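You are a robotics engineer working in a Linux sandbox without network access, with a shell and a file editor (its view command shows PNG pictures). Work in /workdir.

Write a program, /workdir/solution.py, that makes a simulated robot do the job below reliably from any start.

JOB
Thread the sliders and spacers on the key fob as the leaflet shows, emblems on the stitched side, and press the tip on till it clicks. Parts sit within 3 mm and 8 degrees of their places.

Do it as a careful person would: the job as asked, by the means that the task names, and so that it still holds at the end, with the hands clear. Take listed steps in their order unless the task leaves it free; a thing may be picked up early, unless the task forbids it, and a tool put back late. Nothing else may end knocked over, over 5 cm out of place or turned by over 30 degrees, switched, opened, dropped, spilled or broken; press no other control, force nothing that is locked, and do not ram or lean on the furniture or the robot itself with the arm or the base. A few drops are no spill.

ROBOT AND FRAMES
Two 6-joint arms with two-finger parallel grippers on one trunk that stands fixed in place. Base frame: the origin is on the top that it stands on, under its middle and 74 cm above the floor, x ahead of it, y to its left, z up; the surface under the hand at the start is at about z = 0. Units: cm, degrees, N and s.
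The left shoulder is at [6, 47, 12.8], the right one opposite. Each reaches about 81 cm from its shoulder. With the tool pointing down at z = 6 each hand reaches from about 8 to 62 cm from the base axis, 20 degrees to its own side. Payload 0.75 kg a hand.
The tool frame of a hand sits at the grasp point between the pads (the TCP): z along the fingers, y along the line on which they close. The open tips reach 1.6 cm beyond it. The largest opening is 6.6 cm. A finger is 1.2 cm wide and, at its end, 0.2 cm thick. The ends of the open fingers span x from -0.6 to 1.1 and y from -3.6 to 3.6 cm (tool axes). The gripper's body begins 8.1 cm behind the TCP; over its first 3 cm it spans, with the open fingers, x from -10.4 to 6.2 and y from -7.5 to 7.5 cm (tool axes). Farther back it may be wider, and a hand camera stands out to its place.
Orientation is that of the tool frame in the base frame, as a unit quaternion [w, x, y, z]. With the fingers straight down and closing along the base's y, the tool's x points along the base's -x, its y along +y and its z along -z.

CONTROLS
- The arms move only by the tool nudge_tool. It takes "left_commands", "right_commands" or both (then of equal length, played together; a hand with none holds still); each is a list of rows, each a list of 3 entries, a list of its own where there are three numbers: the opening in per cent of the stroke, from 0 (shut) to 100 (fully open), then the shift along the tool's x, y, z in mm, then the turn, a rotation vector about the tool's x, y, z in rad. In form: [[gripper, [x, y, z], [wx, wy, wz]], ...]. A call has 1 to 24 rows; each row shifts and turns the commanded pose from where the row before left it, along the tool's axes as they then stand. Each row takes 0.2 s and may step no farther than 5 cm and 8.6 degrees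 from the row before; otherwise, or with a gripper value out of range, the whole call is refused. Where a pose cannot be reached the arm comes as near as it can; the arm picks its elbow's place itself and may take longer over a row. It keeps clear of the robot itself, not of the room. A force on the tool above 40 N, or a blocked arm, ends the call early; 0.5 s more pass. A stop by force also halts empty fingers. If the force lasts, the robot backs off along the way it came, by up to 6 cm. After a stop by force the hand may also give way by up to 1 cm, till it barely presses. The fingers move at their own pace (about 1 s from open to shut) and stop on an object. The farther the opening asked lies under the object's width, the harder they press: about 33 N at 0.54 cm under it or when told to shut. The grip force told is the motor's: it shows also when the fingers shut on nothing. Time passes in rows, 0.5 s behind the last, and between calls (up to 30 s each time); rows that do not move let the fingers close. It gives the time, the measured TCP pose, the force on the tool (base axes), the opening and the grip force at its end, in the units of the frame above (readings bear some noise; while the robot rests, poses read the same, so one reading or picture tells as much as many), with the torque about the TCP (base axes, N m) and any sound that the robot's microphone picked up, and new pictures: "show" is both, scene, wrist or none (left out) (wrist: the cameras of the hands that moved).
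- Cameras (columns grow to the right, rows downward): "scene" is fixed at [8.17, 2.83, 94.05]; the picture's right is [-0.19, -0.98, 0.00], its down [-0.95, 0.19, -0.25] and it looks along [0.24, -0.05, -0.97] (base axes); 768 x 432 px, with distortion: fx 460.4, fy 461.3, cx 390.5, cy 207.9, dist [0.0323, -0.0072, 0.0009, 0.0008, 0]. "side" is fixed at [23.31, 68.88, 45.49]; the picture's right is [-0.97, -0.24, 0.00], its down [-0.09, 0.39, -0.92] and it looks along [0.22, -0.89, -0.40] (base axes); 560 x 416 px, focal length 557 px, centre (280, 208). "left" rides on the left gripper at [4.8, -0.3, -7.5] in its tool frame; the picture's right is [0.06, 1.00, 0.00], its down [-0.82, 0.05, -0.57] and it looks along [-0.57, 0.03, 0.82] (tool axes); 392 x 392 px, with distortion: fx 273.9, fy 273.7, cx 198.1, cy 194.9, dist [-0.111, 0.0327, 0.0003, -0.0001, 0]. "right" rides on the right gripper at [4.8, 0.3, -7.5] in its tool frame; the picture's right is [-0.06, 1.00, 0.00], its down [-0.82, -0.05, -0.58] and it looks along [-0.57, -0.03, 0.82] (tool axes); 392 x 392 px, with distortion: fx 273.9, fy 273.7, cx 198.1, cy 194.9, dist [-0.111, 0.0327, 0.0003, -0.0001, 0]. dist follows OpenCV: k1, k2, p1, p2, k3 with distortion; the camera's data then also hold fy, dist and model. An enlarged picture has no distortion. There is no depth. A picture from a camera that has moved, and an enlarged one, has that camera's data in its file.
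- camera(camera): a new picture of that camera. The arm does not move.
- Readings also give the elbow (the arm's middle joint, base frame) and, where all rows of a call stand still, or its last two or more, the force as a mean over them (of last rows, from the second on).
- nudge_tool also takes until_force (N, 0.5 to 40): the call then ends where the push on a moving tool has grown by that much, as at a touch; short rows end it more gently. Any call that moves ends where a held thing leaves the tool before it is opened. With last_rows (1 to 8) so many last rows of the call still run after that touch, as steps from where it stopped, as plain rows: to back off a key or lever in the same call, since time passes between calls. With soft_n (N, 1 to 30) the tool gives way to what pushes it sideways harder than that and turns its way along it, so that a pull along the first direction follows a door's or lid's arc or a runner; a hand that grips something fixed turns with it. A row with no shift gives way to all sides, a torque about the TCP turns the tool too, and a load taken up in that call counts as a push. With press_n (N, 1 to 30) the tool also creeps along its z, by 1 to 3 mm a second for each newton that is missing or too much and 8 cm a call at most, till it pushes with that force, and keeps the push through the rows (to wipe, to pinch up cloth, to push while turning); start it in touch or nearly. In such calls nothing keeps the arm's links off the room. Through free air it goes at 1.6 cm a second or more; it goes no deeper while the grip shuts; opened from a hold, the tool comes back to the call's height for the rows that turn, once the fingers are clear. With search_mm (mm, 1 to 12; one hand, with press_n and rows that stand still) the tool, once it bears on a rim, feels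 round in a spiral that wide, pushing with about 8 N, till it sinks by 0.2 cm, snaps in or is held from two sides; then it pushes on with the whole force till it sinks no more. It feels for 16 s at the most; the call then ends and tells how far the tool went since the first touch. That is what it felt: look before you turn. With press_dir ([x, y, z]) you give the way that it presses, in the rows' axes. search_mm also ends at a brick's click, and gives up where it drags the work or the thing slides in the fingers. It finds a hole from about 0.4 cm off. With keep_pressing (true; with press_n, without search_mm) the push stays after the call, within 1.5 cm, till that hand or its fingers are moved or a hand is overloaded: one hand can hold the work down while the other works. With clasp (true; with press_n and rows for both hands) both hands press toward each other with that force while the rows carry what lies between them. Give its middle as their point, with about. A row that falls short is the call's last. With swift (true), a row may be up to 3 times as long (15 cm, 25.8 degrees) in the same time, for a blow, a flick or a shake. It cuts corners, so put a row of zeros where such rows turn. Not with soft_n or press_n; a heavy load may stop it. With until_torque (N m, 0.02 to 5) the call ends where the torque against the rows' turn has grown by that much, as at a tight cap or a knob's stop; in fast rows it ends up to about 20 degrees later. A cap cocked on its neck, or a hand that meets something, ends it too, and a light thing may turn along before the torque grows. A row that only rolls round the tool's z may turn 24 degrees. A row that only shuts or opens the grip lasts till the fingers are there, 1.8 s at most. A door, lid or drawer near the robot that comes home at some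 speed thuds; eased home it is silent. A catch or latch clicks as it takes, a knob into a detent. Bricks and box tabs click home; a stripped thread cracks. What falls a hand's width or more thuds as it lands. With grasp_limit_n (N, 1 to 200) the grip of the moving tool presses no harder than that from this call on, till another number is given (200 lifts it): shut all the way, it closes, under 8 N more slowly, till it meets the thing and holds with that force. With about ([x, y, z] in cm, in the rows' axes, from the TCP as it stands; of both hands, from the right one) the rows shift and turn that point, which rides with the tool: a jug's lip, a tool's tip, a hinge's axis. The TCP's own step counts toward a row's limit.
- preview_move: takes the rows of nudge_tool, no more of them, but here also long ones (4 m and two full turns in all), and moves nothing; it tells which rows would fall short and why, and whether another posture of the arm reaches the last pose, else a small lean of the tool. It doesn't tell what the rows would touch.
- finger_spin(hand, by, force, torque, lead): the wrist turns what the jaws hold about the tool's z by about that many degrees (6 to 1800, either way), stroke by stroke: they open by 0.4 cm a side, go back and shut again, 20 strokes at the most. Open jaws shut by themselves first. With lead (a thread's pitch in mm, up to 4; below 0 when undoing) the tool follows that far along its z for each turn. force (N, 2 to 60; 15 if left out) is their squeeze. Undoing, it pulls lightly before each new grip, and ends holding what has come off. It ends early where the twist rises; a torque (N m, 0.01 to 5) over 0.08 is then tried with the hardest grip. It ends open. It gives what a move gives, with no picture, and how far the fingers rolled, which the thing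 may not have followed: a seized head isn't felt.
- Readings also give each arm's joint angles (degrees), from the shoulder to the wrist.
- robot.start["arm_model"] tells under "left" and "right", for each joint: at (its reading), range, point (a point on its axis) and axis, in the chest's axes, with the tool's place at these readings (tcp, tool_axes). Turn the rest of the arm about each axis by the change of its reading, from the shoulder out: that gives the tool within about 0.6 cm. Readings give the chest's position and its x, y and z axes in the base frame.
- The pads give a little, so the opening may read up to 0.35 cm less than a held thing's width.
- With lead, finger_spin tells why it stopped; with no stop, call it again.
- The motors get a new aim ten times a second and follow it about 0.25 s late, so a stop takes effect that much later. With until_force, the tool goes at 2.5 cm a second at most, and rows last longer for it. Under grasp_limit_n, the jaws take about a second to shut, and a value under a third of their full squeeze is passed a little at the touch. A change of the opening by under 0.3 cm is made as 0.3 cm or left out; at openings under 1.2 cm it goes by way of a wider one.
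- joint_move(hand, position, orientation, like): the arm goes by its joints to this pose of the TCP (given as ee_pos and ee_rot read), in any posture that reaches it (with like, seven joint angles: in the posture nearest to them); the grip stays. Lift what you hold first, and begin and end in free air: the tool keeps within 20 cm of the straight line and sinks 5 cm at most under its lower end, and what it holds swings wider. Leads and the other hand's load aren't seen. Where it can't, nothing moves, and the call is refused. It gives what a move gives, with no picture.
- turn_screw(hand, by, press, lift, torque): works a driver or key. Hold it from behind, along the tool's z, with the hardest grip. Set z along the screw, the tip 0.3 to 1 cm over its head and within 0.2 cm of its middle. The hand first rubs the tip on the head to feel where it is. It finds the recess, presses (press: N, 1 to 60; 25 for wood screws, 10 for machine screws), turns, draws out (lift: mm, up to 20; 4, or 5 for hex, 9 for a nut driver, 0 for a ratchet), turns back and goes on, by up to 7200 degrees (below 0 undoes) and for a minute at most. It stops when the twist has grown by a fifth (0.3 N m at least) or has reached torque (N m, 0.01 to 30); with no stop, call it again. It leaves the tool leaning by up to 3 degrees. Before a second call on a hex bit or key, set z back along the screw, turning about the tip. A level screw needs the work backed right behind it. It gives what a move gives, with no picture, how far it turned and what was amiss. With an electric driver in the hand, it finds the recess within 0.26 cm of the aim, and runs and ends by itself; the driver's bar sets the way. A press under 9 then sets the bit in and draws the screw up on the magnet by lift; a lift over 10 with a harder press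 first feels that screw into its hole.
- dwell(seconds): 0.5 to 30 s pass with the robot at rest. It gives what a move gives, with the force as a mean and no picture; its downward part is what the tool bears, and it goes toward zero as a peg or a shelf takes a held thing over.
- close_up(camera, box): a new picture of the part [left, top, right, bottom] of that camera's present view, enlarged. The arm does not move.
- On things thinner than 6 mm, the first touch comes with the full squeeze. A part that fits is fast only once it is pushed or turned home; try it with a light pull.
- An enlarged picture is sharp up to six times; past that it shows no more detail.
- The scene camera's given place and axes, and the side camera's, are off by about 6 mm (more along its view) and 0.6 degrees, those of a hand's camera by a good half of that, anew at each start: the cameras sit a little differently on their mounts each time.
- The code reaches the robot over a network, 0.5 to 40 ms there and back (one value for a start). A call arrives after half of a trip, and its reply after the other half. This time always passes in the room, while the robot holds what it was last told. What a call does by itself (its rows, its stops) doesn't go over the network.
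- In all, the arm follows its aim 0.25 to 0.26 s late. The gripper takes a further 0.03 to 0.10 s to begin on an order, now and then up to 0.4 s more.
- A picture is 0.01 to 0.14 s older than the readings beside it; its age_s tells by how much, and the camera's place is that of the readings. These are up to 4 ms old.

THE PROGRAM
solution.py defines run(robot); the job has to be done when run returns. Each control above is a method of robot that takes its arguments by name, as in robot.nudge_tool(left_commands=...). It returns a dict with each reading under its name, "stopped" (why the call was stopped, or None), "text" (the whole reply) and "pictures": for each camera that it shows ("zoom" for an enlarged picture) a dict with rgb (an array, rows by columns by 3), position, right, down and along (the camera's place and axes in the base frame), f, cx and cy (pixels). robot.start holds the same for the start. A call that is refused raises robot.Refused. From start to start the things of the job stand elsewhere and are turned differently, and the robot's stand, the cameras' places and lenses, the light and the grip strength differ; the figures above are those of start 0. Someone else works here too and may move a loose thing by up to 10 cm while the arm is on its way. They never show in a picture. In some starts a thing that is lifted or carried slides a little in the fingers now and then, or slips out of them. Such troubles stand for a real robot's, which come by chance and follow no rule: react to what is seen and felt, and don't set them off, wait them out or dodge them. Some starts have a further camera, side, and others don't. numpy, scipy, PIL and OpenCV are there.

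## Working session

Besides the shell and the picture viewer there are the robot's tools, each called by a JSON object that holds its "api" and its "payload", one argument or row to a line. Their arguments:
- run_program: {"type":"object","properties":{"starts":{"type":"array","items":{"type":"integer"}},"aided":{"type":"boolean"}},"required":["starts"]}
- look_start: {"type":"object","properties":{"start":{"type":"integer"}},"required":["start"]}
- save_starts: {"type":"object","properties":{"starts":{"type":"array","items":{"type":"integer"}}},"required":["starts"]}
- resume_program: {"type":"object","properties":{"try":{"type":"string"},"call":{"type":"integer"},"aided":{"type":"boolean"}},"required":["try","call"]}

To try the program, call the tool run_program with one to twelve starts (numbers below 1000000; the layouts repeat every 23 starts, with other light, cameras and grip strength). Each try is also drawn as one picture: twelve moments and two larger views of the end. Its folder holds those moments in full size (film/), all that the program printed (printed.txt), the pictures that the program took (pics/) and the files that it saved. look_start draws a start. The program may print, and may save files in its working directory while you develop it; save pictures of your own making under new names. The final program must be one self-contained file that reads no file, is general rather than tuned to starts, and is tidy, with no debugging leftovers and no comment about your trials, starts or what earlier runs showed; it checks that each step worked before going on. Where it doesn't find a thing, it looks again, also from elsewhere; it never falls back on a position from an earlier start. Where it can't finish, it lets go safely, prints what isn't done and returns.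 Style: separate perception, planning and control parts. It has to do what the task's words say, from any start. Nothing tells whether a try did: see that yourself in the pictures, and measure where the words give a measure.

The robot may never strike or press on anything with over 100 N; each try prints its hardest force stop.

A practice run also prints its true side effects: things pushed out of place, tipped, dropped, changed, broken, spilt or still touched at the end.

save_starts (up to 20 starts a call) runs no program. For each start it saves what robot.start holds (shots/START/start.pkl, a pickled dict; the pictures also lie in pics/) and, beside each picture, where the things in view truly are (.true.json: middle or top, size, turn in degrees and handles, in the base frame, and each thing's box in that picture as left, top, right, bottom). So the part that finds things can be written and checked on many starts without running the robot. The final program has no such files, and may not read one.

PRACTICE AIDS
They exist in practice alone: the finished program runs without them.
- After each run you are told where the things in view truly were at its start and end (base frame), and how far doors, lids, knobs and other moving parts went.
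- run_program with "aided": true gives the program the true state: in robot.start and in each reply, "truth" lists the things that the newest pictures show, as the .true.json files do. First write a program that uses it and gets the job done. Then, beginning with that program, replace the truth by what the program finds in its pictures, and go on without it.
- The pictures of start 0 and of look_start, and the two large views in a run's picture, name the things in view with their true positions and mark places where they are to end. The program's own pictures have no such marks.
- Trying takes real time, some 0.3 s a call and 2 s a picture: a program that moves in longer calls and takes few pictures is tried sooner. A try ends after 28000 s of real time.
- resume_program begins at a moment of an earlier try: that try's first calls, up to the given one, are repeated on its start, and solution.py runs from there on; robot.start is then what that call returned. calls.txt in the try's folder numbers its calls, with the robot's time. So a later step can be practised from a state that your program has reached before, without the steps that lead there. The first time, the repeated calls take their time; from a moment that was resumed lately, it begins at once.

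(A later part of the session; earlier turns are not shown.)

View /workdir/v/a.png

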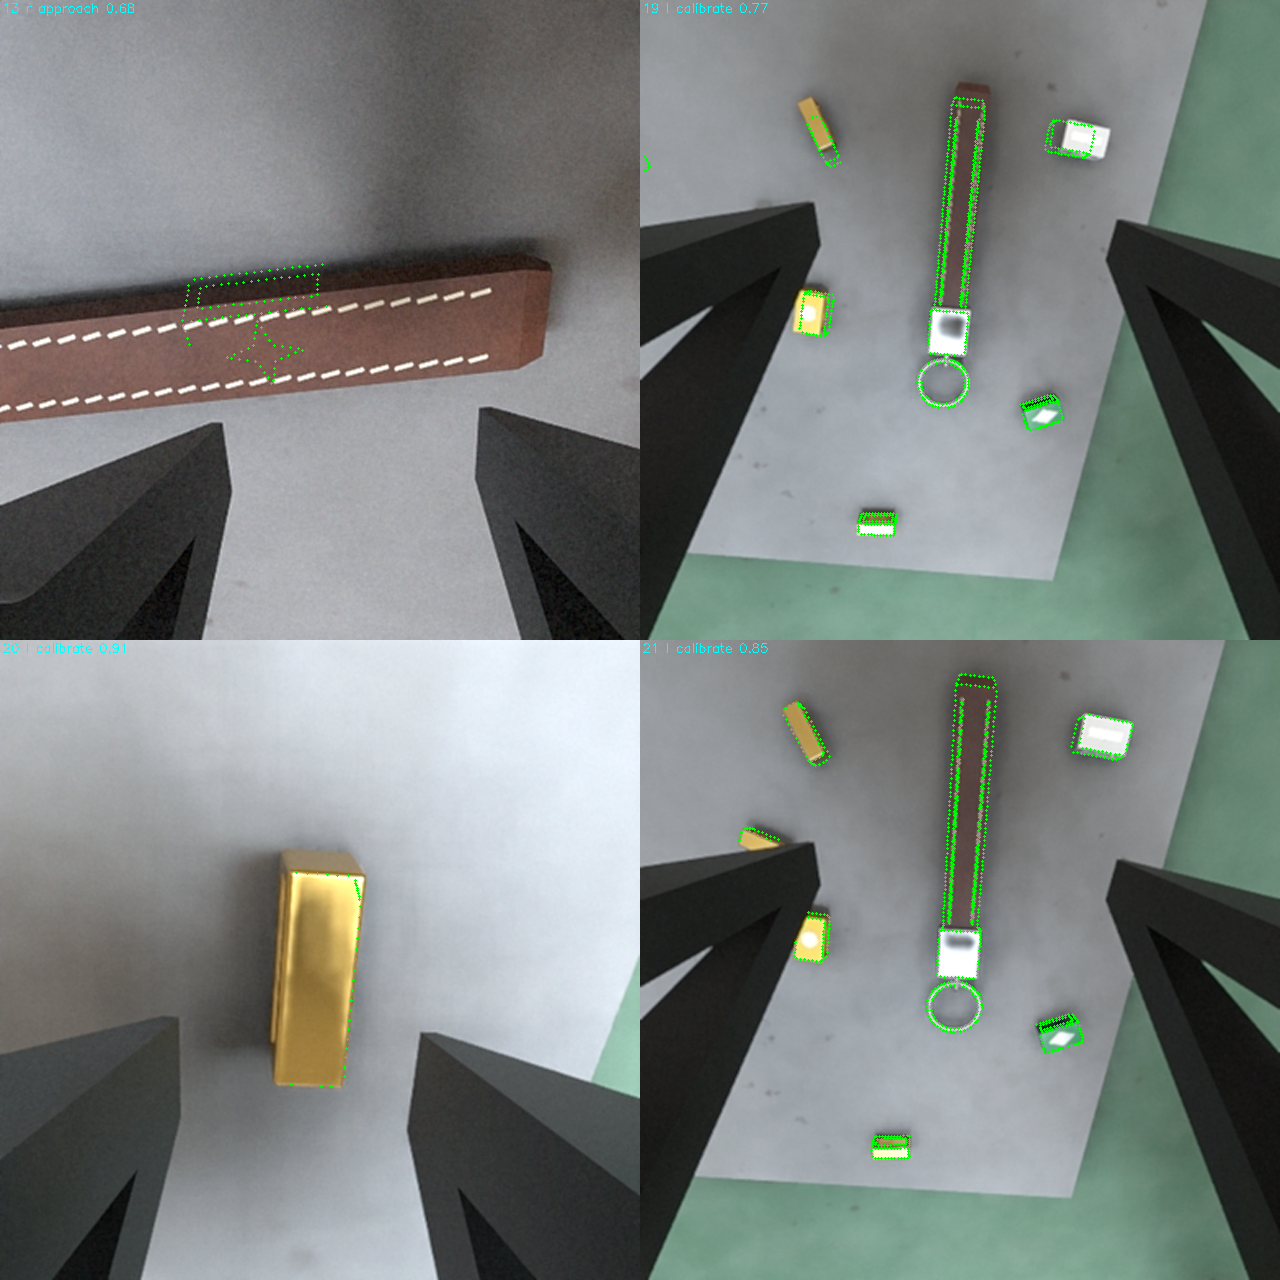

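```bash
cd /workdir; wc -l src/*; cat build.sh; cat src/00_head.py src/10_edges.py src/11_things.py
```

```text
   142 src/00_head.py
    68 src/10_edges.py
   230 src/11_things.py
    44 src/12_hand.py
   234 src/20_view.py
    67 src/21_survey.py
   299 src/22_parts.py
   120 src/23_tracking.py
   120 src/30_kinematics.py
   397 src/40_planning.py
   266 src/50_control.py
   171 src/55_threading.py
   402 src/60_job.py
  2560 total
#!/bin/sh
cd /workdir
if [ "$1" = final ]; then cat src/[0-9]*.py > solution.py; else cat src/[0-9]*.py dev/tail.py | sed "s/^QUICK = 0/QUICK = ${1:-0}/" > solution.py; fi
python3 -c "import ast;ast.parse(open('/workdir/solution.py').read())"
"""Threads the sliders and spacers on the key fob and presses the tip on.

The left hand holds the fob up by its head while the right hand threads one part after the
other. Parts that lie out of reach or the wrong way up are first laid out on the board. All
poses come from edge models fitted to the pictures, and the same fits calibrate the arms.

Parts of this file: geometry, things, perception, kinematics, planning, control, the job.
Units are cm and radians. A pose is a 4 x 4 matrix.
"""

import itertools
from collections import Counter
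from dataclasses import dataclass, field
from functools import cached_property

import cv2
import numpy as np
from numpy.lib.stride_tricks import sliding_window_view
from scipy.optimize import least_squares, linear_sum_assignment
from scipy.spatial import ConvexHull
from scipy.spatial.transform import Rotation

DEG = np.pi / 180
X, Y, Z = np.eye(3)
LEFT, RIGHT = "left", "right"


class Trouble(Exception):
    """A step did not work."""


# ======================================================================== geometry

def unit(v):
    return v / np.maximum(np.linalg.norm(v, axis=-1, keepdims=True), 1e-12)


def rotation(vector):
    return cv2.Rodrigues(np.asarray(vector, float))[0]


def rotation_vector(matrix):
    return Rotation.from_matrix(matrix).as_rotvec()


def frame(turn=None, place=(0, 0, 0)):
    pose = np.eye(4)
    if turn is not None:
        pose[:3, :3] = turn
    pose[:3, 3] = place
    return pose


def shift(x=0.0, y=0.0, z=0.0):
    return frame(place=(x, y, z))


def spin(axis, angle):
    return frame(rotation(axis * angle))


def inverse(pose):
    return frame(pose[:3, :3].T, -pose[:3, :3].T @ pose[:3, 3])


def transform(pose, points):
    return np.asarray(points) @ pose[:3, :3].T + pose[:3, 3]


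def nudged(pose, twist):
    """The pose shifted by twist[:3] and turned about its origin by twist[3:], in the outer axes."""
    return frame(rotation(twist[3:]) @ pose[:3, :3], pose[:3, 3] + twist[:3])


def twist_between(start, end):
    return np.r_[end[:3, 3] - start[:3, 3], rotation_vector(end[:3, :3] @ start[:3, :3].T)]


def lever(pivot, point):
    """The matrix that takes a twist about a pivot to the same motion as a twist about a point."""
    matrix = np.eye(6)
    matrix[:3, 3:] = np.cross(np.eye(3), point - pivot).T
    return matrix


def covariance(doubt, pivot=0 * X, point=0 * X):
    """The covariance, at a point, of a twist about a pivot that has these standard deviations."""
    bearing = lever(pivot, point) * doubt
    return bearing @ bearing.T


def gap(one, other):
    """Distance and angle between two poses."""
    twist = twist_between(one, other)
    return np.linalg.norm(twist[:3]), np.linalg.norm(twist[3:])


def heading(direction):
    return np.arctan2(direction[1], direction[0])


def swing(start, end):
    """The smallest rotation that takes one direction to another."""
    axis = np.cross(start, end)
    return rotation(unit(axis) * np.arctan2(np.linalg.norm(axis), start @ end))


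def box_corners(half, centre=(0, 0, 0)):
    return np.array(list(itertools.product((-1, 1), repeat=3))) * half + centre


@dataclass
class Solid:
    """A convex body, given by its corners and the planes of its faces."""
    corners: np.ndarray
    normals: np.ndarray
    offsets: np.ndarray

    @classmethod
    def around(cls, corners):
        planes = np.unique(ConvexHull(corners).equations.round(5), axis=0)
        return cls(np.asarray(corners, float), planes[:, :3], planes[:, 3])

    def at(self, pose):
        normals = self.normals @ pose[:3, :3].T
        return Solid(transform(pose, self.corners), normals, self.offsets - normals @ pose[:3, 3])

    def grown(self, margin):
        return Solid(self.corners, self.normals, self.offsets - margin)

    def distance(self, points):
        """A lower bound of the distance of points from the body, negative inside it."""
        return (points @ self.normals.T + self.offsets).max(axis=-1)

    def hides(self, points, eye):
        """Whether the lines of sight from the eye to the points pass through the body."""
        start = self.normals @ eye + self.offsets
        approach = (eye - points) @ self.normals.T
        crossing = start / np.where(np.abs(approach) < 1e-9, 1e-9, approach)
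        enter = np.where(approach > -1e-9, crossing, 0).max(axis=1)
        leave = np.where(approach > -1e-9, 1, crossing).min(axis=1)
        return np.maximum(enter, 0) < np.minimum(leave, 1)


# ======================================================================== things

@dataclass
class Edges:
    """Points along the edges of a model, with the two faces that meet at each."""
    points: np.ndarray
    tangents: np.ndarray
    faces: np.ndarray
    bevels: np.ndarray
    weights: np.ndarray
    step: float
    inside: list = ()

    @classmethod
    def along(cls, lines, step, inside=()):
        """Samples lines of the form (start, end, one face, other face, bevel, weight)."""
        rows = []
        for start, end, one, other, bevel, weight in lines:
            length = np.linalg.norm(end - start)
            count = max(1, round(length / step))
            weight = weight * length / (count * step)
            for share in (np.arange(count) + 0.5) / count:
                point = start + share * (end - start)
                rows.append((point, (end - start) / length, (one, other), bevel, weight))
        return cls(*(np.array(column, float) for column in zip(*rows)), step, inside)


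def section(x, width, height):
    return np.array([(x, y * width / 2, z * height / 2)
                     for y, z in ((-1, -1), (1, -1), (1, 1), (-1, 1))])


def corners_of(sections):
    return np.vstack([section(*cut) for cut in sections])


def drawn(corners, face, weight=1.0, bevel=0.0):
    """The lines of a figure that lies in a face."""
    corners = np.asarray(corners, float) - bevel * face
    return [(start, end, face, face, bevel, weight)
            for start, end in zip(corners, np.roll(corners, -1, axis=0))]


def lofted(sections, bevel=0.0, ends=(True, True)):
    """The lines of a body with these sections along x, as (x, width, height)."""
    inward = np.zeros(len(sections))
    inward[[0, -1]] = bevel * ends[0], -bevel * ends[1]
    rings = [section(x + move, width - 2 * bevel, height - 2 * bevel)
             for (x, width, height), move in zip(sections, inward)]
    sides = [unit(np.cross(np.roll(ring, -1, axis=0) - ring, following - ring))
             for ring, following in zip(rings, rings[1:])]
    faces = [[-X] * 4, *sides, [X] * 4]
    lines = []
    for i, ring in enumerate(rings):
        last = i == len(rings) - 1
        for k in range(4):
            if (i > 0 or ends[0]) and (not last or ends[1]):
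                lines.append((ring[k], ring[(k + 1) % 4], faces[i][k], faces[i + 1][k], bevel, 1.0))
            if not last:
                lines.append((ring[k], rings[i + 1][k], sides[i][k], sides[i][k - 1], bevel, 1.0))
    return lines


def star(points, outer, inner):
    angles = np.arange(2 * points) * np.pi / points
    return np.c_[np.cos(angles), np.sin(angles)] * np.tile((outer, inner), points)[:, None]


def rectangle(length, width):
    return section(0, length, width)[:, 1:]


def moved(lines, pose):
    turn = pose[:3, :3]
    return [(transform(pose, start), transform(pose, end), turn @ one, turn @ other, bevel, weight)
            for start, end, one, other, bevel, weight in lines]


def raised(figure, height):
    return np.c_[figure, np.full(len(figure), height)]


@dataclass(eq=False)
class Shape:
    """A model: its lines, the corners of its body, how closely its edges are sampled, and the
    solids within it that hide some of them."""
    lines: list
    corners: np.ndarray = None
    step: float = 0.06
    inside: list = ()

    @cached_property
    def fine(self):
        return Edges.along(self.lines, self.step, self.inside)

    @cached_property
    def coarse(self):
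        return Edges.along(self.lines, 3.5 * self.step, self.inside)

    @cached_property
    def solid(self):
        return Solid.around(self.corners)


WIDTH, HEIGHT = 2.3, 1.1
STRAP_LENGTH, HEAD_LENGTH, HEAD_WIDTH, FOB_LENGTH = 11.5, 2.6, 2.2, 17.8
BARE_END = 1.25
BOARD_SIZE = np.array([28.0, 60.0, 1.4])
BOARD_TOP = BOARD_SIZE[2]
STRAP_HEIGHT = BOARD_TOP + HEIGHT / 2


def mouth(x):
    return drawn(section(x, 1.86, 0.55), np.sign(x) * X, 0.9, 0.05)


def tube(length):
    """Parts have their hole along x, their width along y and their emblem toward z."""
    body = lofted([(-length / 2, WIDTH, HEIGHT), (length / 2, WIDTH, HEIGHT)], 0.06)
    return Shape(body + mouth(-length / 2) + mouth(length / 2),
                 box_corners((length / 2, WIDTH / 2, HEIGHT / 2)))


def tip_shape():
    """The tip has its mouth toward x."""
    cap = [(-1.06, 1.52, 0.92), (-0.55, 2.33, 1.135), (0.01, 2.33, 1.135)]
    sleeve = [(0.01, 2.26, 1.085), (1.06, 2.26, 1.085)]
    return Shape(lofted(cap) + lofted(sleeve, 0.07, (False, True)) + mouth(1.06),
                 corners_of([*cap[:2], sleeve[1]]))


def leaflet_shape():
    """The leaflet stands on its origin and leans back toward x."""
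    page = [(0, -21, 0), (0, 21, 0), (13.5, 21, 26.5), (13.5, -21, 26.5)]
    lines = drawn(page, unit(np.array([-26.5, 0, 13.5])))
    return Shape(lines[:2] + lines[3:], np.array(page + [(19.3, -21, 0), (19.3, 21, 0)]), 0.4)


SLIDER, SPACER, TIP = tube(1.4), tube(0.8), tip_shape()

# The fob has its origin at the end of the strap, x toward the head and the stitches toward z.
STRAP_SECTIONS = [(0, 1.5, 0.26), (0.41, 1.8, 0.5), (STRAP_LENGTH, 1.8, 0.5)]
HEAD_SECTIONS = [(x, HEAD_WIDTH, HEIGHT) for x in (STRAP_LENGTH, STRAP_LENGTH + HEAD_LENGTH)]
STITCH_LINES = [(np.array([0.95, y, 0.27]), np.array([11.25, y, 0.27]), Z, Z, 0.0, 0.5)
                for y in (-0.64, -0.56, 0.56, 0.64)]
RING_LINES = [line for radius in (1.33, 1.57)
              for line in drawn(raised(star(12, radius, radius) + (16.08, 0), 0), Z, 0.3)]
NOSE_LINES = lofted([*STRAP_SECTIONS[:2], (0.6, 1.8, 0.5)], 0, (True, False))
STRAP = Shape(lofted(STRAP_SECTIONS, 0, (True, False)), corners_of(STRAP_SECTIONS))
HEAD = Shape(lofted(HEAD_SECTIONS, 0.06), corners_of(HEAD_SECTIONS))
ENDS = Shape(NOSE_LINES + HEAD.lines + RING_LINES)
FOB = Shape(STRAP.lines + STITCH_LINES + HEAD.lines + RING_LINES,
            corners_of([(0, WIDTH, HEIGHT), HEAD_SECTIONS[1], (FOB_LENGTH, 3.3, HEIGHT)]),
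            inside=[STRAP.solid.grown(-0.04), HEAD.solid.grown(-0.1)])
FOB_SURROUNDINGS = box_corners((10, 2.3, 0.8), 8.5 * X)
BOARD = Shape(lofted([(side * BOARD_SIZE[0] / 2, *BOARD_SIZE[1:]) for side in (-1, 1)]),
              box_corners(BOARD_SIZE / 2), 0.4)
LEAFLET = leaflet_shape()


@dataclass(eq=False)
class Kind:
    """A kind of part. Its hue is in degrees, and None for white and silver."""
    name: str
    shape: Shape
    hue: float = None
    figure: np.ndarray = None

    @cached_property
    def emblem(self):
        return Shape(drawn(raised(self.figure, HEIGHT / 2 + 0.05), Z), step=0.04)

    @cached_property
    def model(self):
        if self.figure is None:
            return self.shape
        return Shape(self.shape.lines + self.emblem.lines, self.shape.corners)

    @property
    def length(self):
        return np.ptp(self.shape.corners[:, 0])

    def alike(self, pose, wanted):
        """Of the poses in which the body looks as it does in this one, the nearest to another."""
        axes = (0 * X, X) if self.shape is TIP else (0 * X, X, Y, Z)
        return min((pose @ spin(axis, np.pi) for axis in axes), key=lambda p: gap(p, wanted)[1])


BLUE = Kind("blue slider", SLIDER, 220, star(6, 0.59, 0.31))
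WHITE = Kind("white slider", SLIDER, None, rectangle(0.42, 1.6))
RED = Kind("red slider", SLIDER, 355, star(4, 0.625, 0.21))
YELLOW = Kind("yellow slider", SLIDER, 48, star(10, 0.41, 0.41))
GREEN = Kind("green slider", SLIDER, 145, star(2, 0.46, 0.825))
BRASS = Kind("brass spacer", SPACER, 44)
SILVER = Kind("silver tip", TIP)
LEAFLET_ORDER = [BLUE, BRASS, WHITE, BRASS, RED, BRASS, YELLOW, BRASS, GREEN, SILVER]


@dataclass(eq=False)
class Part:
    """A part, the evidence that its emblem is toward z, and by how many cm its place is in doubt."""
    kind: Kind
    pose: np.ndarray
    evidence: float = 0.0
    doubt: float = 0.1

    @property
    def place(self):
        return self.pose[:3, 3]

    @property
    def solid(self):
        return self.kind.shape.solid.at(self.pose)

    def weigh(self, evidence):
        self.evidence += evidence
        if self.evidence < 0:
            self.pose, self.evidence = self.pose @ spin(X, np.pi), -self.evidence


def stack_shape(parts):
    """Parts on the strap as one shape, in the fob's frame."""
    corners = np.vstack([part.solid.corners for part in parts])
    lines = [line for part in parts for line in moved(part.kind.model.lines, part.pose)]
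    return Shape(lines, corners, inside=[Solid.around(corners).grown(-0.1), *FOB.inside])


@dataclass(frozen=True)
class Load:
    """What is on the strap: a bare end, the newest part, a gap, and the others packed together."""
    kinds: tuple = ()
    bare: float = STRAP_LENGTH
    gap: float = 0.0

    @cached_property
    def parts(self):
        ends = self.bare + np.cumsum([kind.length for kind in self.kinds[::-1]])[::-1]
        ends[:-1] += self.gap
        return [Part(kind, shift(end - kind.length / 2)) for kind, end in zip(self.kinds, ends)]

    @cached_property
    def fob(self):
        """The shape of the fob with this load."""
        if not self.kinds:
            return FOB
        stack = stack_shape(self.parts)
        return Shape(FOB.lines + stack.lines, FOB.corners, inside=stack.inside)

    @property
    def variants(self):
        """This load, and as it would be with a part less or with the next one."""
        count, loads = len(self.kinds), [self]
        if count:
            loads.append(Load(self.kinds[:-1], self.bare + self.kinds[-1].length + self.gap))
        for kind in LEAFLET_ORDER[count:count + 1]:
            loads.append(Load((*self.kinds, kind), min(self.bare - kind.length, BARE_END)))
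        return loads

    def pushed(self, depth):
        """The load once something has come this far onto the strap."""
        way = max(depth - self.bare, 0)
        return Load(self.kinds, self.bare + way, max(self.gap - way, 0)) if way else self


@dataclass
class Bench:
    """What is known of the things on the table. The fob's pose is that in which it rests."""
    board: np.ndarray = None
    leaflet: np.ndarray = None
    fob: np.ndarray = None
    loose: list = field(default_factory=list)
    load: Load = Load()

    @property
    def board_solid(self):
        return BOARD.solid.at(self.board)

    def beyond_board(self, points):
        """How far points lie outside of the board, seen from above; negative over it."""
        local = transform(inverse(self.board), points)
        return (np.abs(local[..., :2]) - BOARD_SIZE[:2] / 2).max(axis=-1)

    def nearest_rim(self, point):
        """A pose on the board's nearest top edge, with x pointing off the board and z up."""
        local = transform(inverse(self.board), point)
        axis = np.argmax(np.abs(local[:2]) - BOARD_SIZE[:2] / 2)
        outward = np.eye(3)[axis] * np.sign(local[axis])
        local[axis], local[2] = outward[axis] * BOARD_SIZE[axis] / 2, BOARD_TOP / 2
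        return self.board @ frame(rotation(Z * heading(outward)), local)

    def shape(self):
        """The fob and the loose parts as one shape, in the fob's frame."""
        fob = self.load.fob
        lines = [line for part in self.loose
                 for line in moved(part.kind.shape.lines, inverse(self.fob) @ part.pose)]
        return Shape(fob.lines + lines, step=0.1, inside=fob.inside)
```

```bash
cd /workdir; cat src/12_hand.py src/20_view.py src/21_survey.py
```

```text
# The hand, in the tool frame. PAD is the middle of the line on which the finger ends bear, and
# SIGHT is the direction in which the hand's camera sees it.
STROKE = 6.6
PAD = np.array([0.285, 0.0, 1.6])
SIGHT = unit(PAD - (4.8, 0, -7.5))
DOWN = np.diag([-1.0, 1.0, -1.0])
BODY_BOXES = [((3.2, 7.5, 1.6), (0, 0, -9.3)), ((1.5, 2.0, 1.5), (4.8, 0, -8.6)),
              ((4.1, 2.3, 2.2), (-7, 0, -11.3)), ((3.5, 3.5, 6.0), (0, 0, -16.5))]
BODY_SOLIDS = [Solid.around(box_corners(*box)) for box in BODY_BOXES]
BODY_POINTS = np.vstack([
    np.array(list(itertools.product(*(np.linspace(-side, side, int(side / 2) + 2) for side in half))))
    + centre for half, centre in BODY_BOXES])
FOREARM_RADIUS = 4.0


def finger_points(side, backs):
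    """Points on a shut finger, at these distances behind its end."""
    return np.array([(x, side * y, PAD[2] - back) for back in backs
                     for x in np.linspace(-0.22 - 0.33 * back, 0.79 + 0.3 * back, 3)
                     for y in (0.094 * back, 0.16 + 0.45 * back)])


FINGER_BACKS = (0, 0.3, 0.6, 0.9, 1.2, 1.6, 2.0, 2.6, 3.4, 4.5, 6.0)
FINGER_POINTS = np.vstack([finger_points(side, FINGER_BACKS) for side in (-1, 1)])
FINGER_TRAVEL = np.repeat([-Y / 2, Y / 2], len(FINGER_POINTS) // 2, axis=0)
FINGER_SOLIDS = {side: Solid.around(finger_points(side, (0, 6))) for side in (-1, 1)}


def finger_solids(pose, opening):
    return [solid.at(pose @ shift(y=side * opening / 2)) for side, solid in FINGER_SOLIDS.items()]


def finger_shape(opening):
    """The edges of the fingers that stand out against the table in the hand's own camera."""
    face, lines = unit(X - Z), []
    for side in (-1, 1):
        near, far, outer, far_back, outer_back = np.array([
            (0.79, -0.01, 1.6), (-0.22, -0.01, 1.6), (0.79, 0.14, 1.6),
            (-1.37, 0.32, -1.9), (1.11, 1.275, -0.4)]) * (1, side, 1) + side * opening / 2 * Y
        lines += [(start, end, face, face, 0.0, 1.0) for start, end in
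                  ((near, far), (near, outer), (far, far_back), (outer, outer_back))]
    return Shape(lines)


# ======================================================================== perception

class View:
    """A picture without distortion, and the camera that took it."""

    def __init__(self, rgb, pose, focal, centre):
        self.rgb, self.pose, self.focal, self.centre = rgb, pose, focal, np.asarray(centre, float)

    @classmethod
    def of(cls, picture):
        axes = np.array([picture["right"], picture["down"], picture["along"]]).T
        pose = frame(Rotation.from_matrix(axes).as_matrix(), picture["position"])
        return cls(picture["rgb"], pose, picture["f"], (picture["cx"] - 0.5, picture["cy"] - 0.5))

    @property
    def eye(self):
        return self.pose[:3, 3]

    @property
    def size(self):
        return np.array(self.rgb.shape[1::-1])

    @cached_property
    def tone(self):
        return cv2.GaussianBlur(np.sqrt(self.rgb.astype(np.float32) / 255), (0, 0), 0.7)

    @cached_property
    def grain(self):
        """The usual change of tone over two pixels where there is no edge."""
        change = np.linalg.norm(self.tone[::4, 2::4] - self.tone[::4, :-2:4], axis=2)
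        return max(float(np.median(change[change > 0])), 0.003)

    def depth(self, points):
        return (points - self.eye) @ self.pose[:3, 2]

    def scale(self, point):
        """Pixels to the cm at this point."""
        return self.focal / self.depth(point)

    def project(self, points):
        local = (points - self.eye) @ self.pose[:3, :3]
        return local[..., :2] / np.maximum(local[..., 2:], 1e-3) * self.focal + self.centre

    def rays(self, pixels):
        flat = (np.asarray(pixels, float) - self.centre) / self.focal
        return flat @ self.pose[:3, :2].T + self.pose[:3, 2]

    def at_height(self, pixels, height):
        rays = self.rays(pixels)
        return self.eye + rays * (height - self.eye[2]) / rays[..., 2:]

    def shows(self, pixels, margin=0):
        return np.all((pixels >= margin) & (pixels <= self.size - 1 - margin), axis=-1)

    def around(self, point, radius, scale):
        """The surroundings of a point as a view of their own, with so many pixels to the cm."""
        zoom = scale / self.scale(point)
        half = int(radius * scale)
        corner = self.project(point) - half / zoom
        source = max(int(2 * half / zoom), 1)
        patch = cv2.warpAffine(self.rgb, np.c_[np.eye(2), -corner], (source, source),
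                               borderMode=cv2.BORDER_REPLICATE)
        zoom = 2 * half / source
        rgb = cv2.resize(patch, (2 * half, 2 * half), interpolation=cv2.INTER_AREA)
        return View(rgb, self.pose, self.focal * zoom, (self.centre - corner + 0.5) * zoom - 0.5)

    def sample(self, image, pixels):
        pixels = np.asarray(pixels, np.float32)
        return cv2.remap(image, pixels, None, cv2.INTER_LINEAR, borderMode=cv2.BORDER_REPLICATE)


@dataclass
class Outline:
    """The points of a model's edges that a view shows."""
    pixels: np.ndarray
    normals: np.ndarray
    weights: np.ndarray
    lengths: np.ndarray
    slopes: np.ndarray


def outline(view, edges, pose, covers=(), margin=2):
    """Projects the edges. The slopes tell how a twist of the pose moves each across itself."""
    turn = pose[:3, :3]
    points = transform(pose, edges.points)
    faces = edges.faces @ turn.T
    sight = unit(points - view.eye)
    facing = -np.einsum("nkc,nc->nk", faces, sight)
    rim = facing.min(axis=1) < 0
    across = np.cross(edges.tangents @ turn.T, sight)
    spread = np.linalg.norm(across, axis=1)
    outward = unit(faces.sum(axis=1))
    across = unit(across) * np.where((across * outward).sum(axis=1) < 0, -1, 1)[:, None]
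    points = points + edges.bevels[:, None] * np.where(rim[:, None], across, outward)
    pixels = view.project(points)
    shown = (facing.max(axis=1) > 0.12) & view.shows(pixels, margin)
    for cover in (*covers, *(solid.at(pose) for solid in edges.inside)):
        shown[shown] = ~cover.hides(points[shown], view.eye)
    points, across = points[shown], across[shown]
    normals = across @ view.pose[:3, :2]
    gain = view.scale(points) / np.linalg.norm(normals, axis=1)
    blur = np.where(rim, 0, edges.bevels * view.scale(pose[:3, 3]))
    breadth = np.where(rim, 1, np.clip(facing.min(axis=1) / 0.5, 0.4, 1))
    breadth *= np.where(np.ptp(facing, axis=1) < 1e-6, breadth, 1)
    weights = edges.weights * spread * breadth / (1 + (blur / 2.2) ** 2)
    slopes = np.c_[across, np.cross(points - pose[:3, 3], across)] * gain[:, None]
    return Outline(pixels[shown], unit(normals), weights[shown], weights[shown] * edges.step, slopes)


def edge_profiles(view, line, steps):
    """How fast the tone changes across the outline, at these distances from it."""
    wider = np.r_[steps[0] - 1, steps[0] - 0.5, steps, steps[-1] + 0.5, steps[-1] + 1]
    spots = line.pixels[:, None] + wider[None, :, None] * line.normals[:, None]
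    sideways = 1.5 * line.normals[:, None, ::-1] * (1, -1)
    tones = sum(view.sample(view.tone, spots + k * sideways) for k in (-1, 0, 1)) / 3
    return np.linalg.norm(tones[:, 4:] - tones[:, :-4], axis=2)


def find_edges(view, line, reach):
    """For each point of an outline, how far off the best edge lies and how sure it is."""
    steps = np.arange(-np.ceil(reach) - 0.5, np.ceil(reach) + 0.6, 0.5)
    change = edge_profiles(view, line, steps)
    inner = change[:, 1:-1]
    peaks = (inner >= change[:, :-2]) & (inner >= change[:, 2:])
    merit = peaks * inner / (inner + 0.08) * np.exp(-(steps[1:-1] / reach) ** 2)
    best = merit.argmax(axis=1) + 1
    before, peak, after = (change[np.arange(len(best)), best + k] for k in (-1, 0, 1))
    offsets = steps[best] + 0.25 * (before - after) / np.minimum(before - 2 * peak + after, -1e-6)
    sureness = peak ** 2 / (peak ** 2 + (2 * view.grain + 0.008) ** 2) * (merit.max(axis=1) > 0)
    return offsets, sureness


@dataclass
class Fit:
    """A fitted pose, the length of the model's edges in view, the share of them that is matched,
    and the inverse covariance that they give to a twist of the pose."""
    pose: np.ndarray
    length: float = 0.0
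    share: float = 0.0
    information: np.ndarray = 0.0

    @property
    def support(self):
        return self.length * (self.share - 0.4)

    @property
    def noise(self):
        return np.linalg.inv(self.information + np.diag(np.repeat([1.0, 0.3], 3) ** -2))


def fit(view, edges, pose, doubt, reach, covers=(), prior=None):
    """Draws a model onto the edges of the picture that lie within so many cm of it.

    The doubt holds the standard deviations or the covariance of the prior pose, as a twist.
    """
    prior = pose if prior is None else prior
    stiffness = np.linalg.inv(doubt if np.ndim(doubt) == 2 else covariance(doubt))
    widest = max(reach * view.scale(pose[:3, 3]), 2.0)
    for reach in np.r_[np.geomspace(widest, 1.5, 6), 1.5]:
        line = outline(view, edges, pose, covers)
        if len(line.pixels) < 8:
            return Fit(pose)
        offsets, sureness = find_edges(view, line, reach)
        pull = stiffness @ twist_between(pose, prior)
        twist = np.zeros(6)
        for width in (1.0, 0.5, 0.3):
            errors = (offsets - line.slopes @ twist) / (width * reach)
            weighted = line.slopes.T * line.weights * sureness / (1 + errors ** 2) / (0.5 * reach) ** 2
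            twist = np.linalg.solve(weighted @ line.slopes + stiffness, weighted @ offsets + pull)
        pose = nudged(pose, twist)
    return judge(view, edges, pose, covers)


def best_fit(view, edges, poses, doubt, reach, covers=(), prior=None):
    """The best of the fits that begin at these poses."""
    fits = [fit(view, edges, pose, doubt, reach, covers, prior) for pose in poses]
    return max(fits, key=lambda found: found.support)


def jogged(pose, *ways):
    """The pose shifted by all combinations of minus one, zero or one times these vectors."""
    return [pose @ shift(*np.dot(signs, ways))
            for signs in itertools.product((0, -1, 1), repeat=len(ways))]


def judge(view, edges, pose, covers=()):
    """How well a model at this pose agrees with the picture."""
    line = outline(view, edges, pose, covers)
    if len(line.pixels) < 8:
        return Fit(pose)
    slack = 1.3 + 0.02 * view.scale(pose[:3, 3])
    offsets, sureness = find_edges(view, line, 1.5 * slack)
    matched = sureness * np.exp(-(offsets / slack) ** 4)
    information = (line.slopes.T * line.lengths * matched) @ line.slopes / (0.7 * slack) ** 2
    return Fit(pose, line.lengths.sum(), np.average(matched, weights=line.lengths), information)


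def sharp_edges(view):
    """Thin lines, from 0 to 1, where the tone changes abruptly, and the angle across them."""
    slopes = np.array([cv2.Sobel(view.tone, -1, *order) / 4 for order in ((1, 0), (0, 1))])
    xx, yy, xy = ((slopes[i] * slopes[j]).sum(axis=2) for i, j in ((0, 0), (1, 1), (0, 1)))
    strength = np.sqrt(xx + yy)
    angle = np.arctan2(2 * xy, xx - yy) / 2
    across = np.dstack([np.cos(angle), np.sin(angle)])
    grid = np.dstack(np.meshgrid(*map(np.arange, view.size)))
    beside = [view.sample(strength, grid + k * across) for k in (-3, -1, 1, 3)]
    rise = np.maximum(strength - np.minimum(beside[0], beside[3]), 0)
    return (strength >= np.maximum(beside[1], beside[2])) * rise ** 2 / (rise ** 2 + 0.04 ** 2), angle


class Matcher:
    """Slides outlines over the surroundings of a point to find where they lie on edges."""
    DIRECTIONS = 12

    def __init__(self, view, point, size, reach, scale=18):
        self.view = view.around(point, size + reach + 4 / scale, scale)
        self.reach = int(reach * scale)
        edges, angles = sharp_edges(self.view)
        maps = [2.7 * cv2.GaussianBlur(edges * np.cos(angles - np.float32(angle)) ** 12, (0, 0), 1.1)
                for angle in np.arange(self.DIRECTIONS) * np.pi / self.DIRECTIONS]
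        self.windows = sliding_window_view(np.array(maps), (2 * self.reach + 1,) * 2, axis=(1, 2))

    def slide(self, edges, pose, covers=()):
        """The support of the best place for the model at its height, and its pose there."""
        line = outline(self.view, edges, pose, covers, margin=self.reach + 1)
        directions = np.arctan2(line.normals[:, 1], line.normals[:, 0]) / np.pi * self.DIRECTIONS
        columns, rows = np.round(line.pixels).astype(int).T - self.reach
        windows = self.windows[np.round(directions).astype(int) % self.DIRECTIONS, rows, columns]
        support = np.tensordot(np.float32(line.lengths), windows, 1) - 0.15 * line.lengths.sum()
        best = np.unravel_index(support.argmax(), support.shape)
        pixel = self.view.project(pose[:3, 3]) + np.array(best[::-1]) - self.reach
        return support[best], frame(pose[:3, :3], self.view.at_height(pixel, pose[2, 3]))


FLAT_DOUBT = [1, 1, 0.03, 0.01, 0.01, 0.3]


def work_area(board):
    return transform(board, raised(rectangle(44, 70) + (2, 0), 0))


def upright(place, yaw):
    return frame(rotation(Z * yaw), place)


def laid_flat(pose, height):
    return upright((*pose[:2, 3], height), heading(pose[:3, 0]))


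def find_large(view, shape, guess, size, reach):
    """Finds a large upright thing that stands within so many cm of a guess."""
    pose = guess
    for scale, reach, turns in ((1, reach, np.arange(-30, 31, 3)), (3, 4, np.arange(-3, 4))):
        matcher = Matcher(view, pose[:3, 3], size, reach, scale)
        tries = [matcher.slide(shape.coarse, pose @ spin(Z, turn * DEG)) for turn in turns]
        pose = max(tries, key=lambda found: found[0])[1]
    return best_fit(view, shape.fine, jogged(pose, 0.6 * X, 0.6 * Y), [2, 2, 1.5, 0.01, 0.01, 0.1], 0.8)


def refit_board(view, board):
    return best_fit(view, BOARD.fine, jogged(board, 0.3 * X, 0.3 * Y, 1.0 * Z),
                    [1, 1, 1, 0.007, 0.007, 0.05], 0.25)


def levelled(view, board):
    """The view and the board moved together so that the board lies flat on the table."""
    flat = laid_flat(board, BOARD_TOP / 2)
    return View(view.rgb, flat @ inverse(board) @ view.pose, view.focal, view.centre), flat


def tile_boxes(view, area, zoom):
    """Boxes of the view that together cover an area, each to be enlarged by the zoom."""
    mask = np.zeros(view.rgb.shape[:2], np.uint8)
    cv2.fillConvexPoly(mask, np.int32(view.project(area)), 1)
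    size = np.int32(view.size / zoom)
    boxes = []
    while mask.any():
        top = min(np.flatnonzero(mask.any(axis=1))[0] - 2, view.size[1] - size[1]).clip(0)
        used = np.flatnonzero(mask[top:top + size[1]].any(axis=0))
        for left in range(used[0] - 2, used[-1] + 1, size[0] - 4):
            left = np.clip(left, 0, view.size[0] - size[0])
            boxes.append([int(side) for side in (left, top, left + size[0], top + size[1])])
        mask[:top + size[1] - 2 * (top + size[1] < view.size[1])] = 0
    return boxes


def stitched(overview, tiles):
    """One sharp view from the enlarged parts of an overview."""
    zoom = tiles[0].focal / overview.focal
    corners = np.vstack([overview.project(tile.eye + tile.rays([(0, 0), tile.size]))
                         for tile in tiles])
    low, high = corners.min(axis=0), corners.max(axis=0)
    rgb = np.zeros((*np.int32((high - low) * zoom)[::-1], 3), np.uint8)
    whole = View(rgb, overview.pose, tiles[0].focal, (overview.centre - low) * zoom)
    for piece in (overview, *tiles):
        ratio = whole.focal / piece.focal
        warp = np.c_[np.eye(2) * ratio, whole.centre - ratio * piece.centre]
        cv2.warpAffine(piece.rgb, warp, rgb.shape[1::-1], rgb, cv2.INTER_CUBIC, cv2.BORDER_TRANSPARENT)
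    return whole
```

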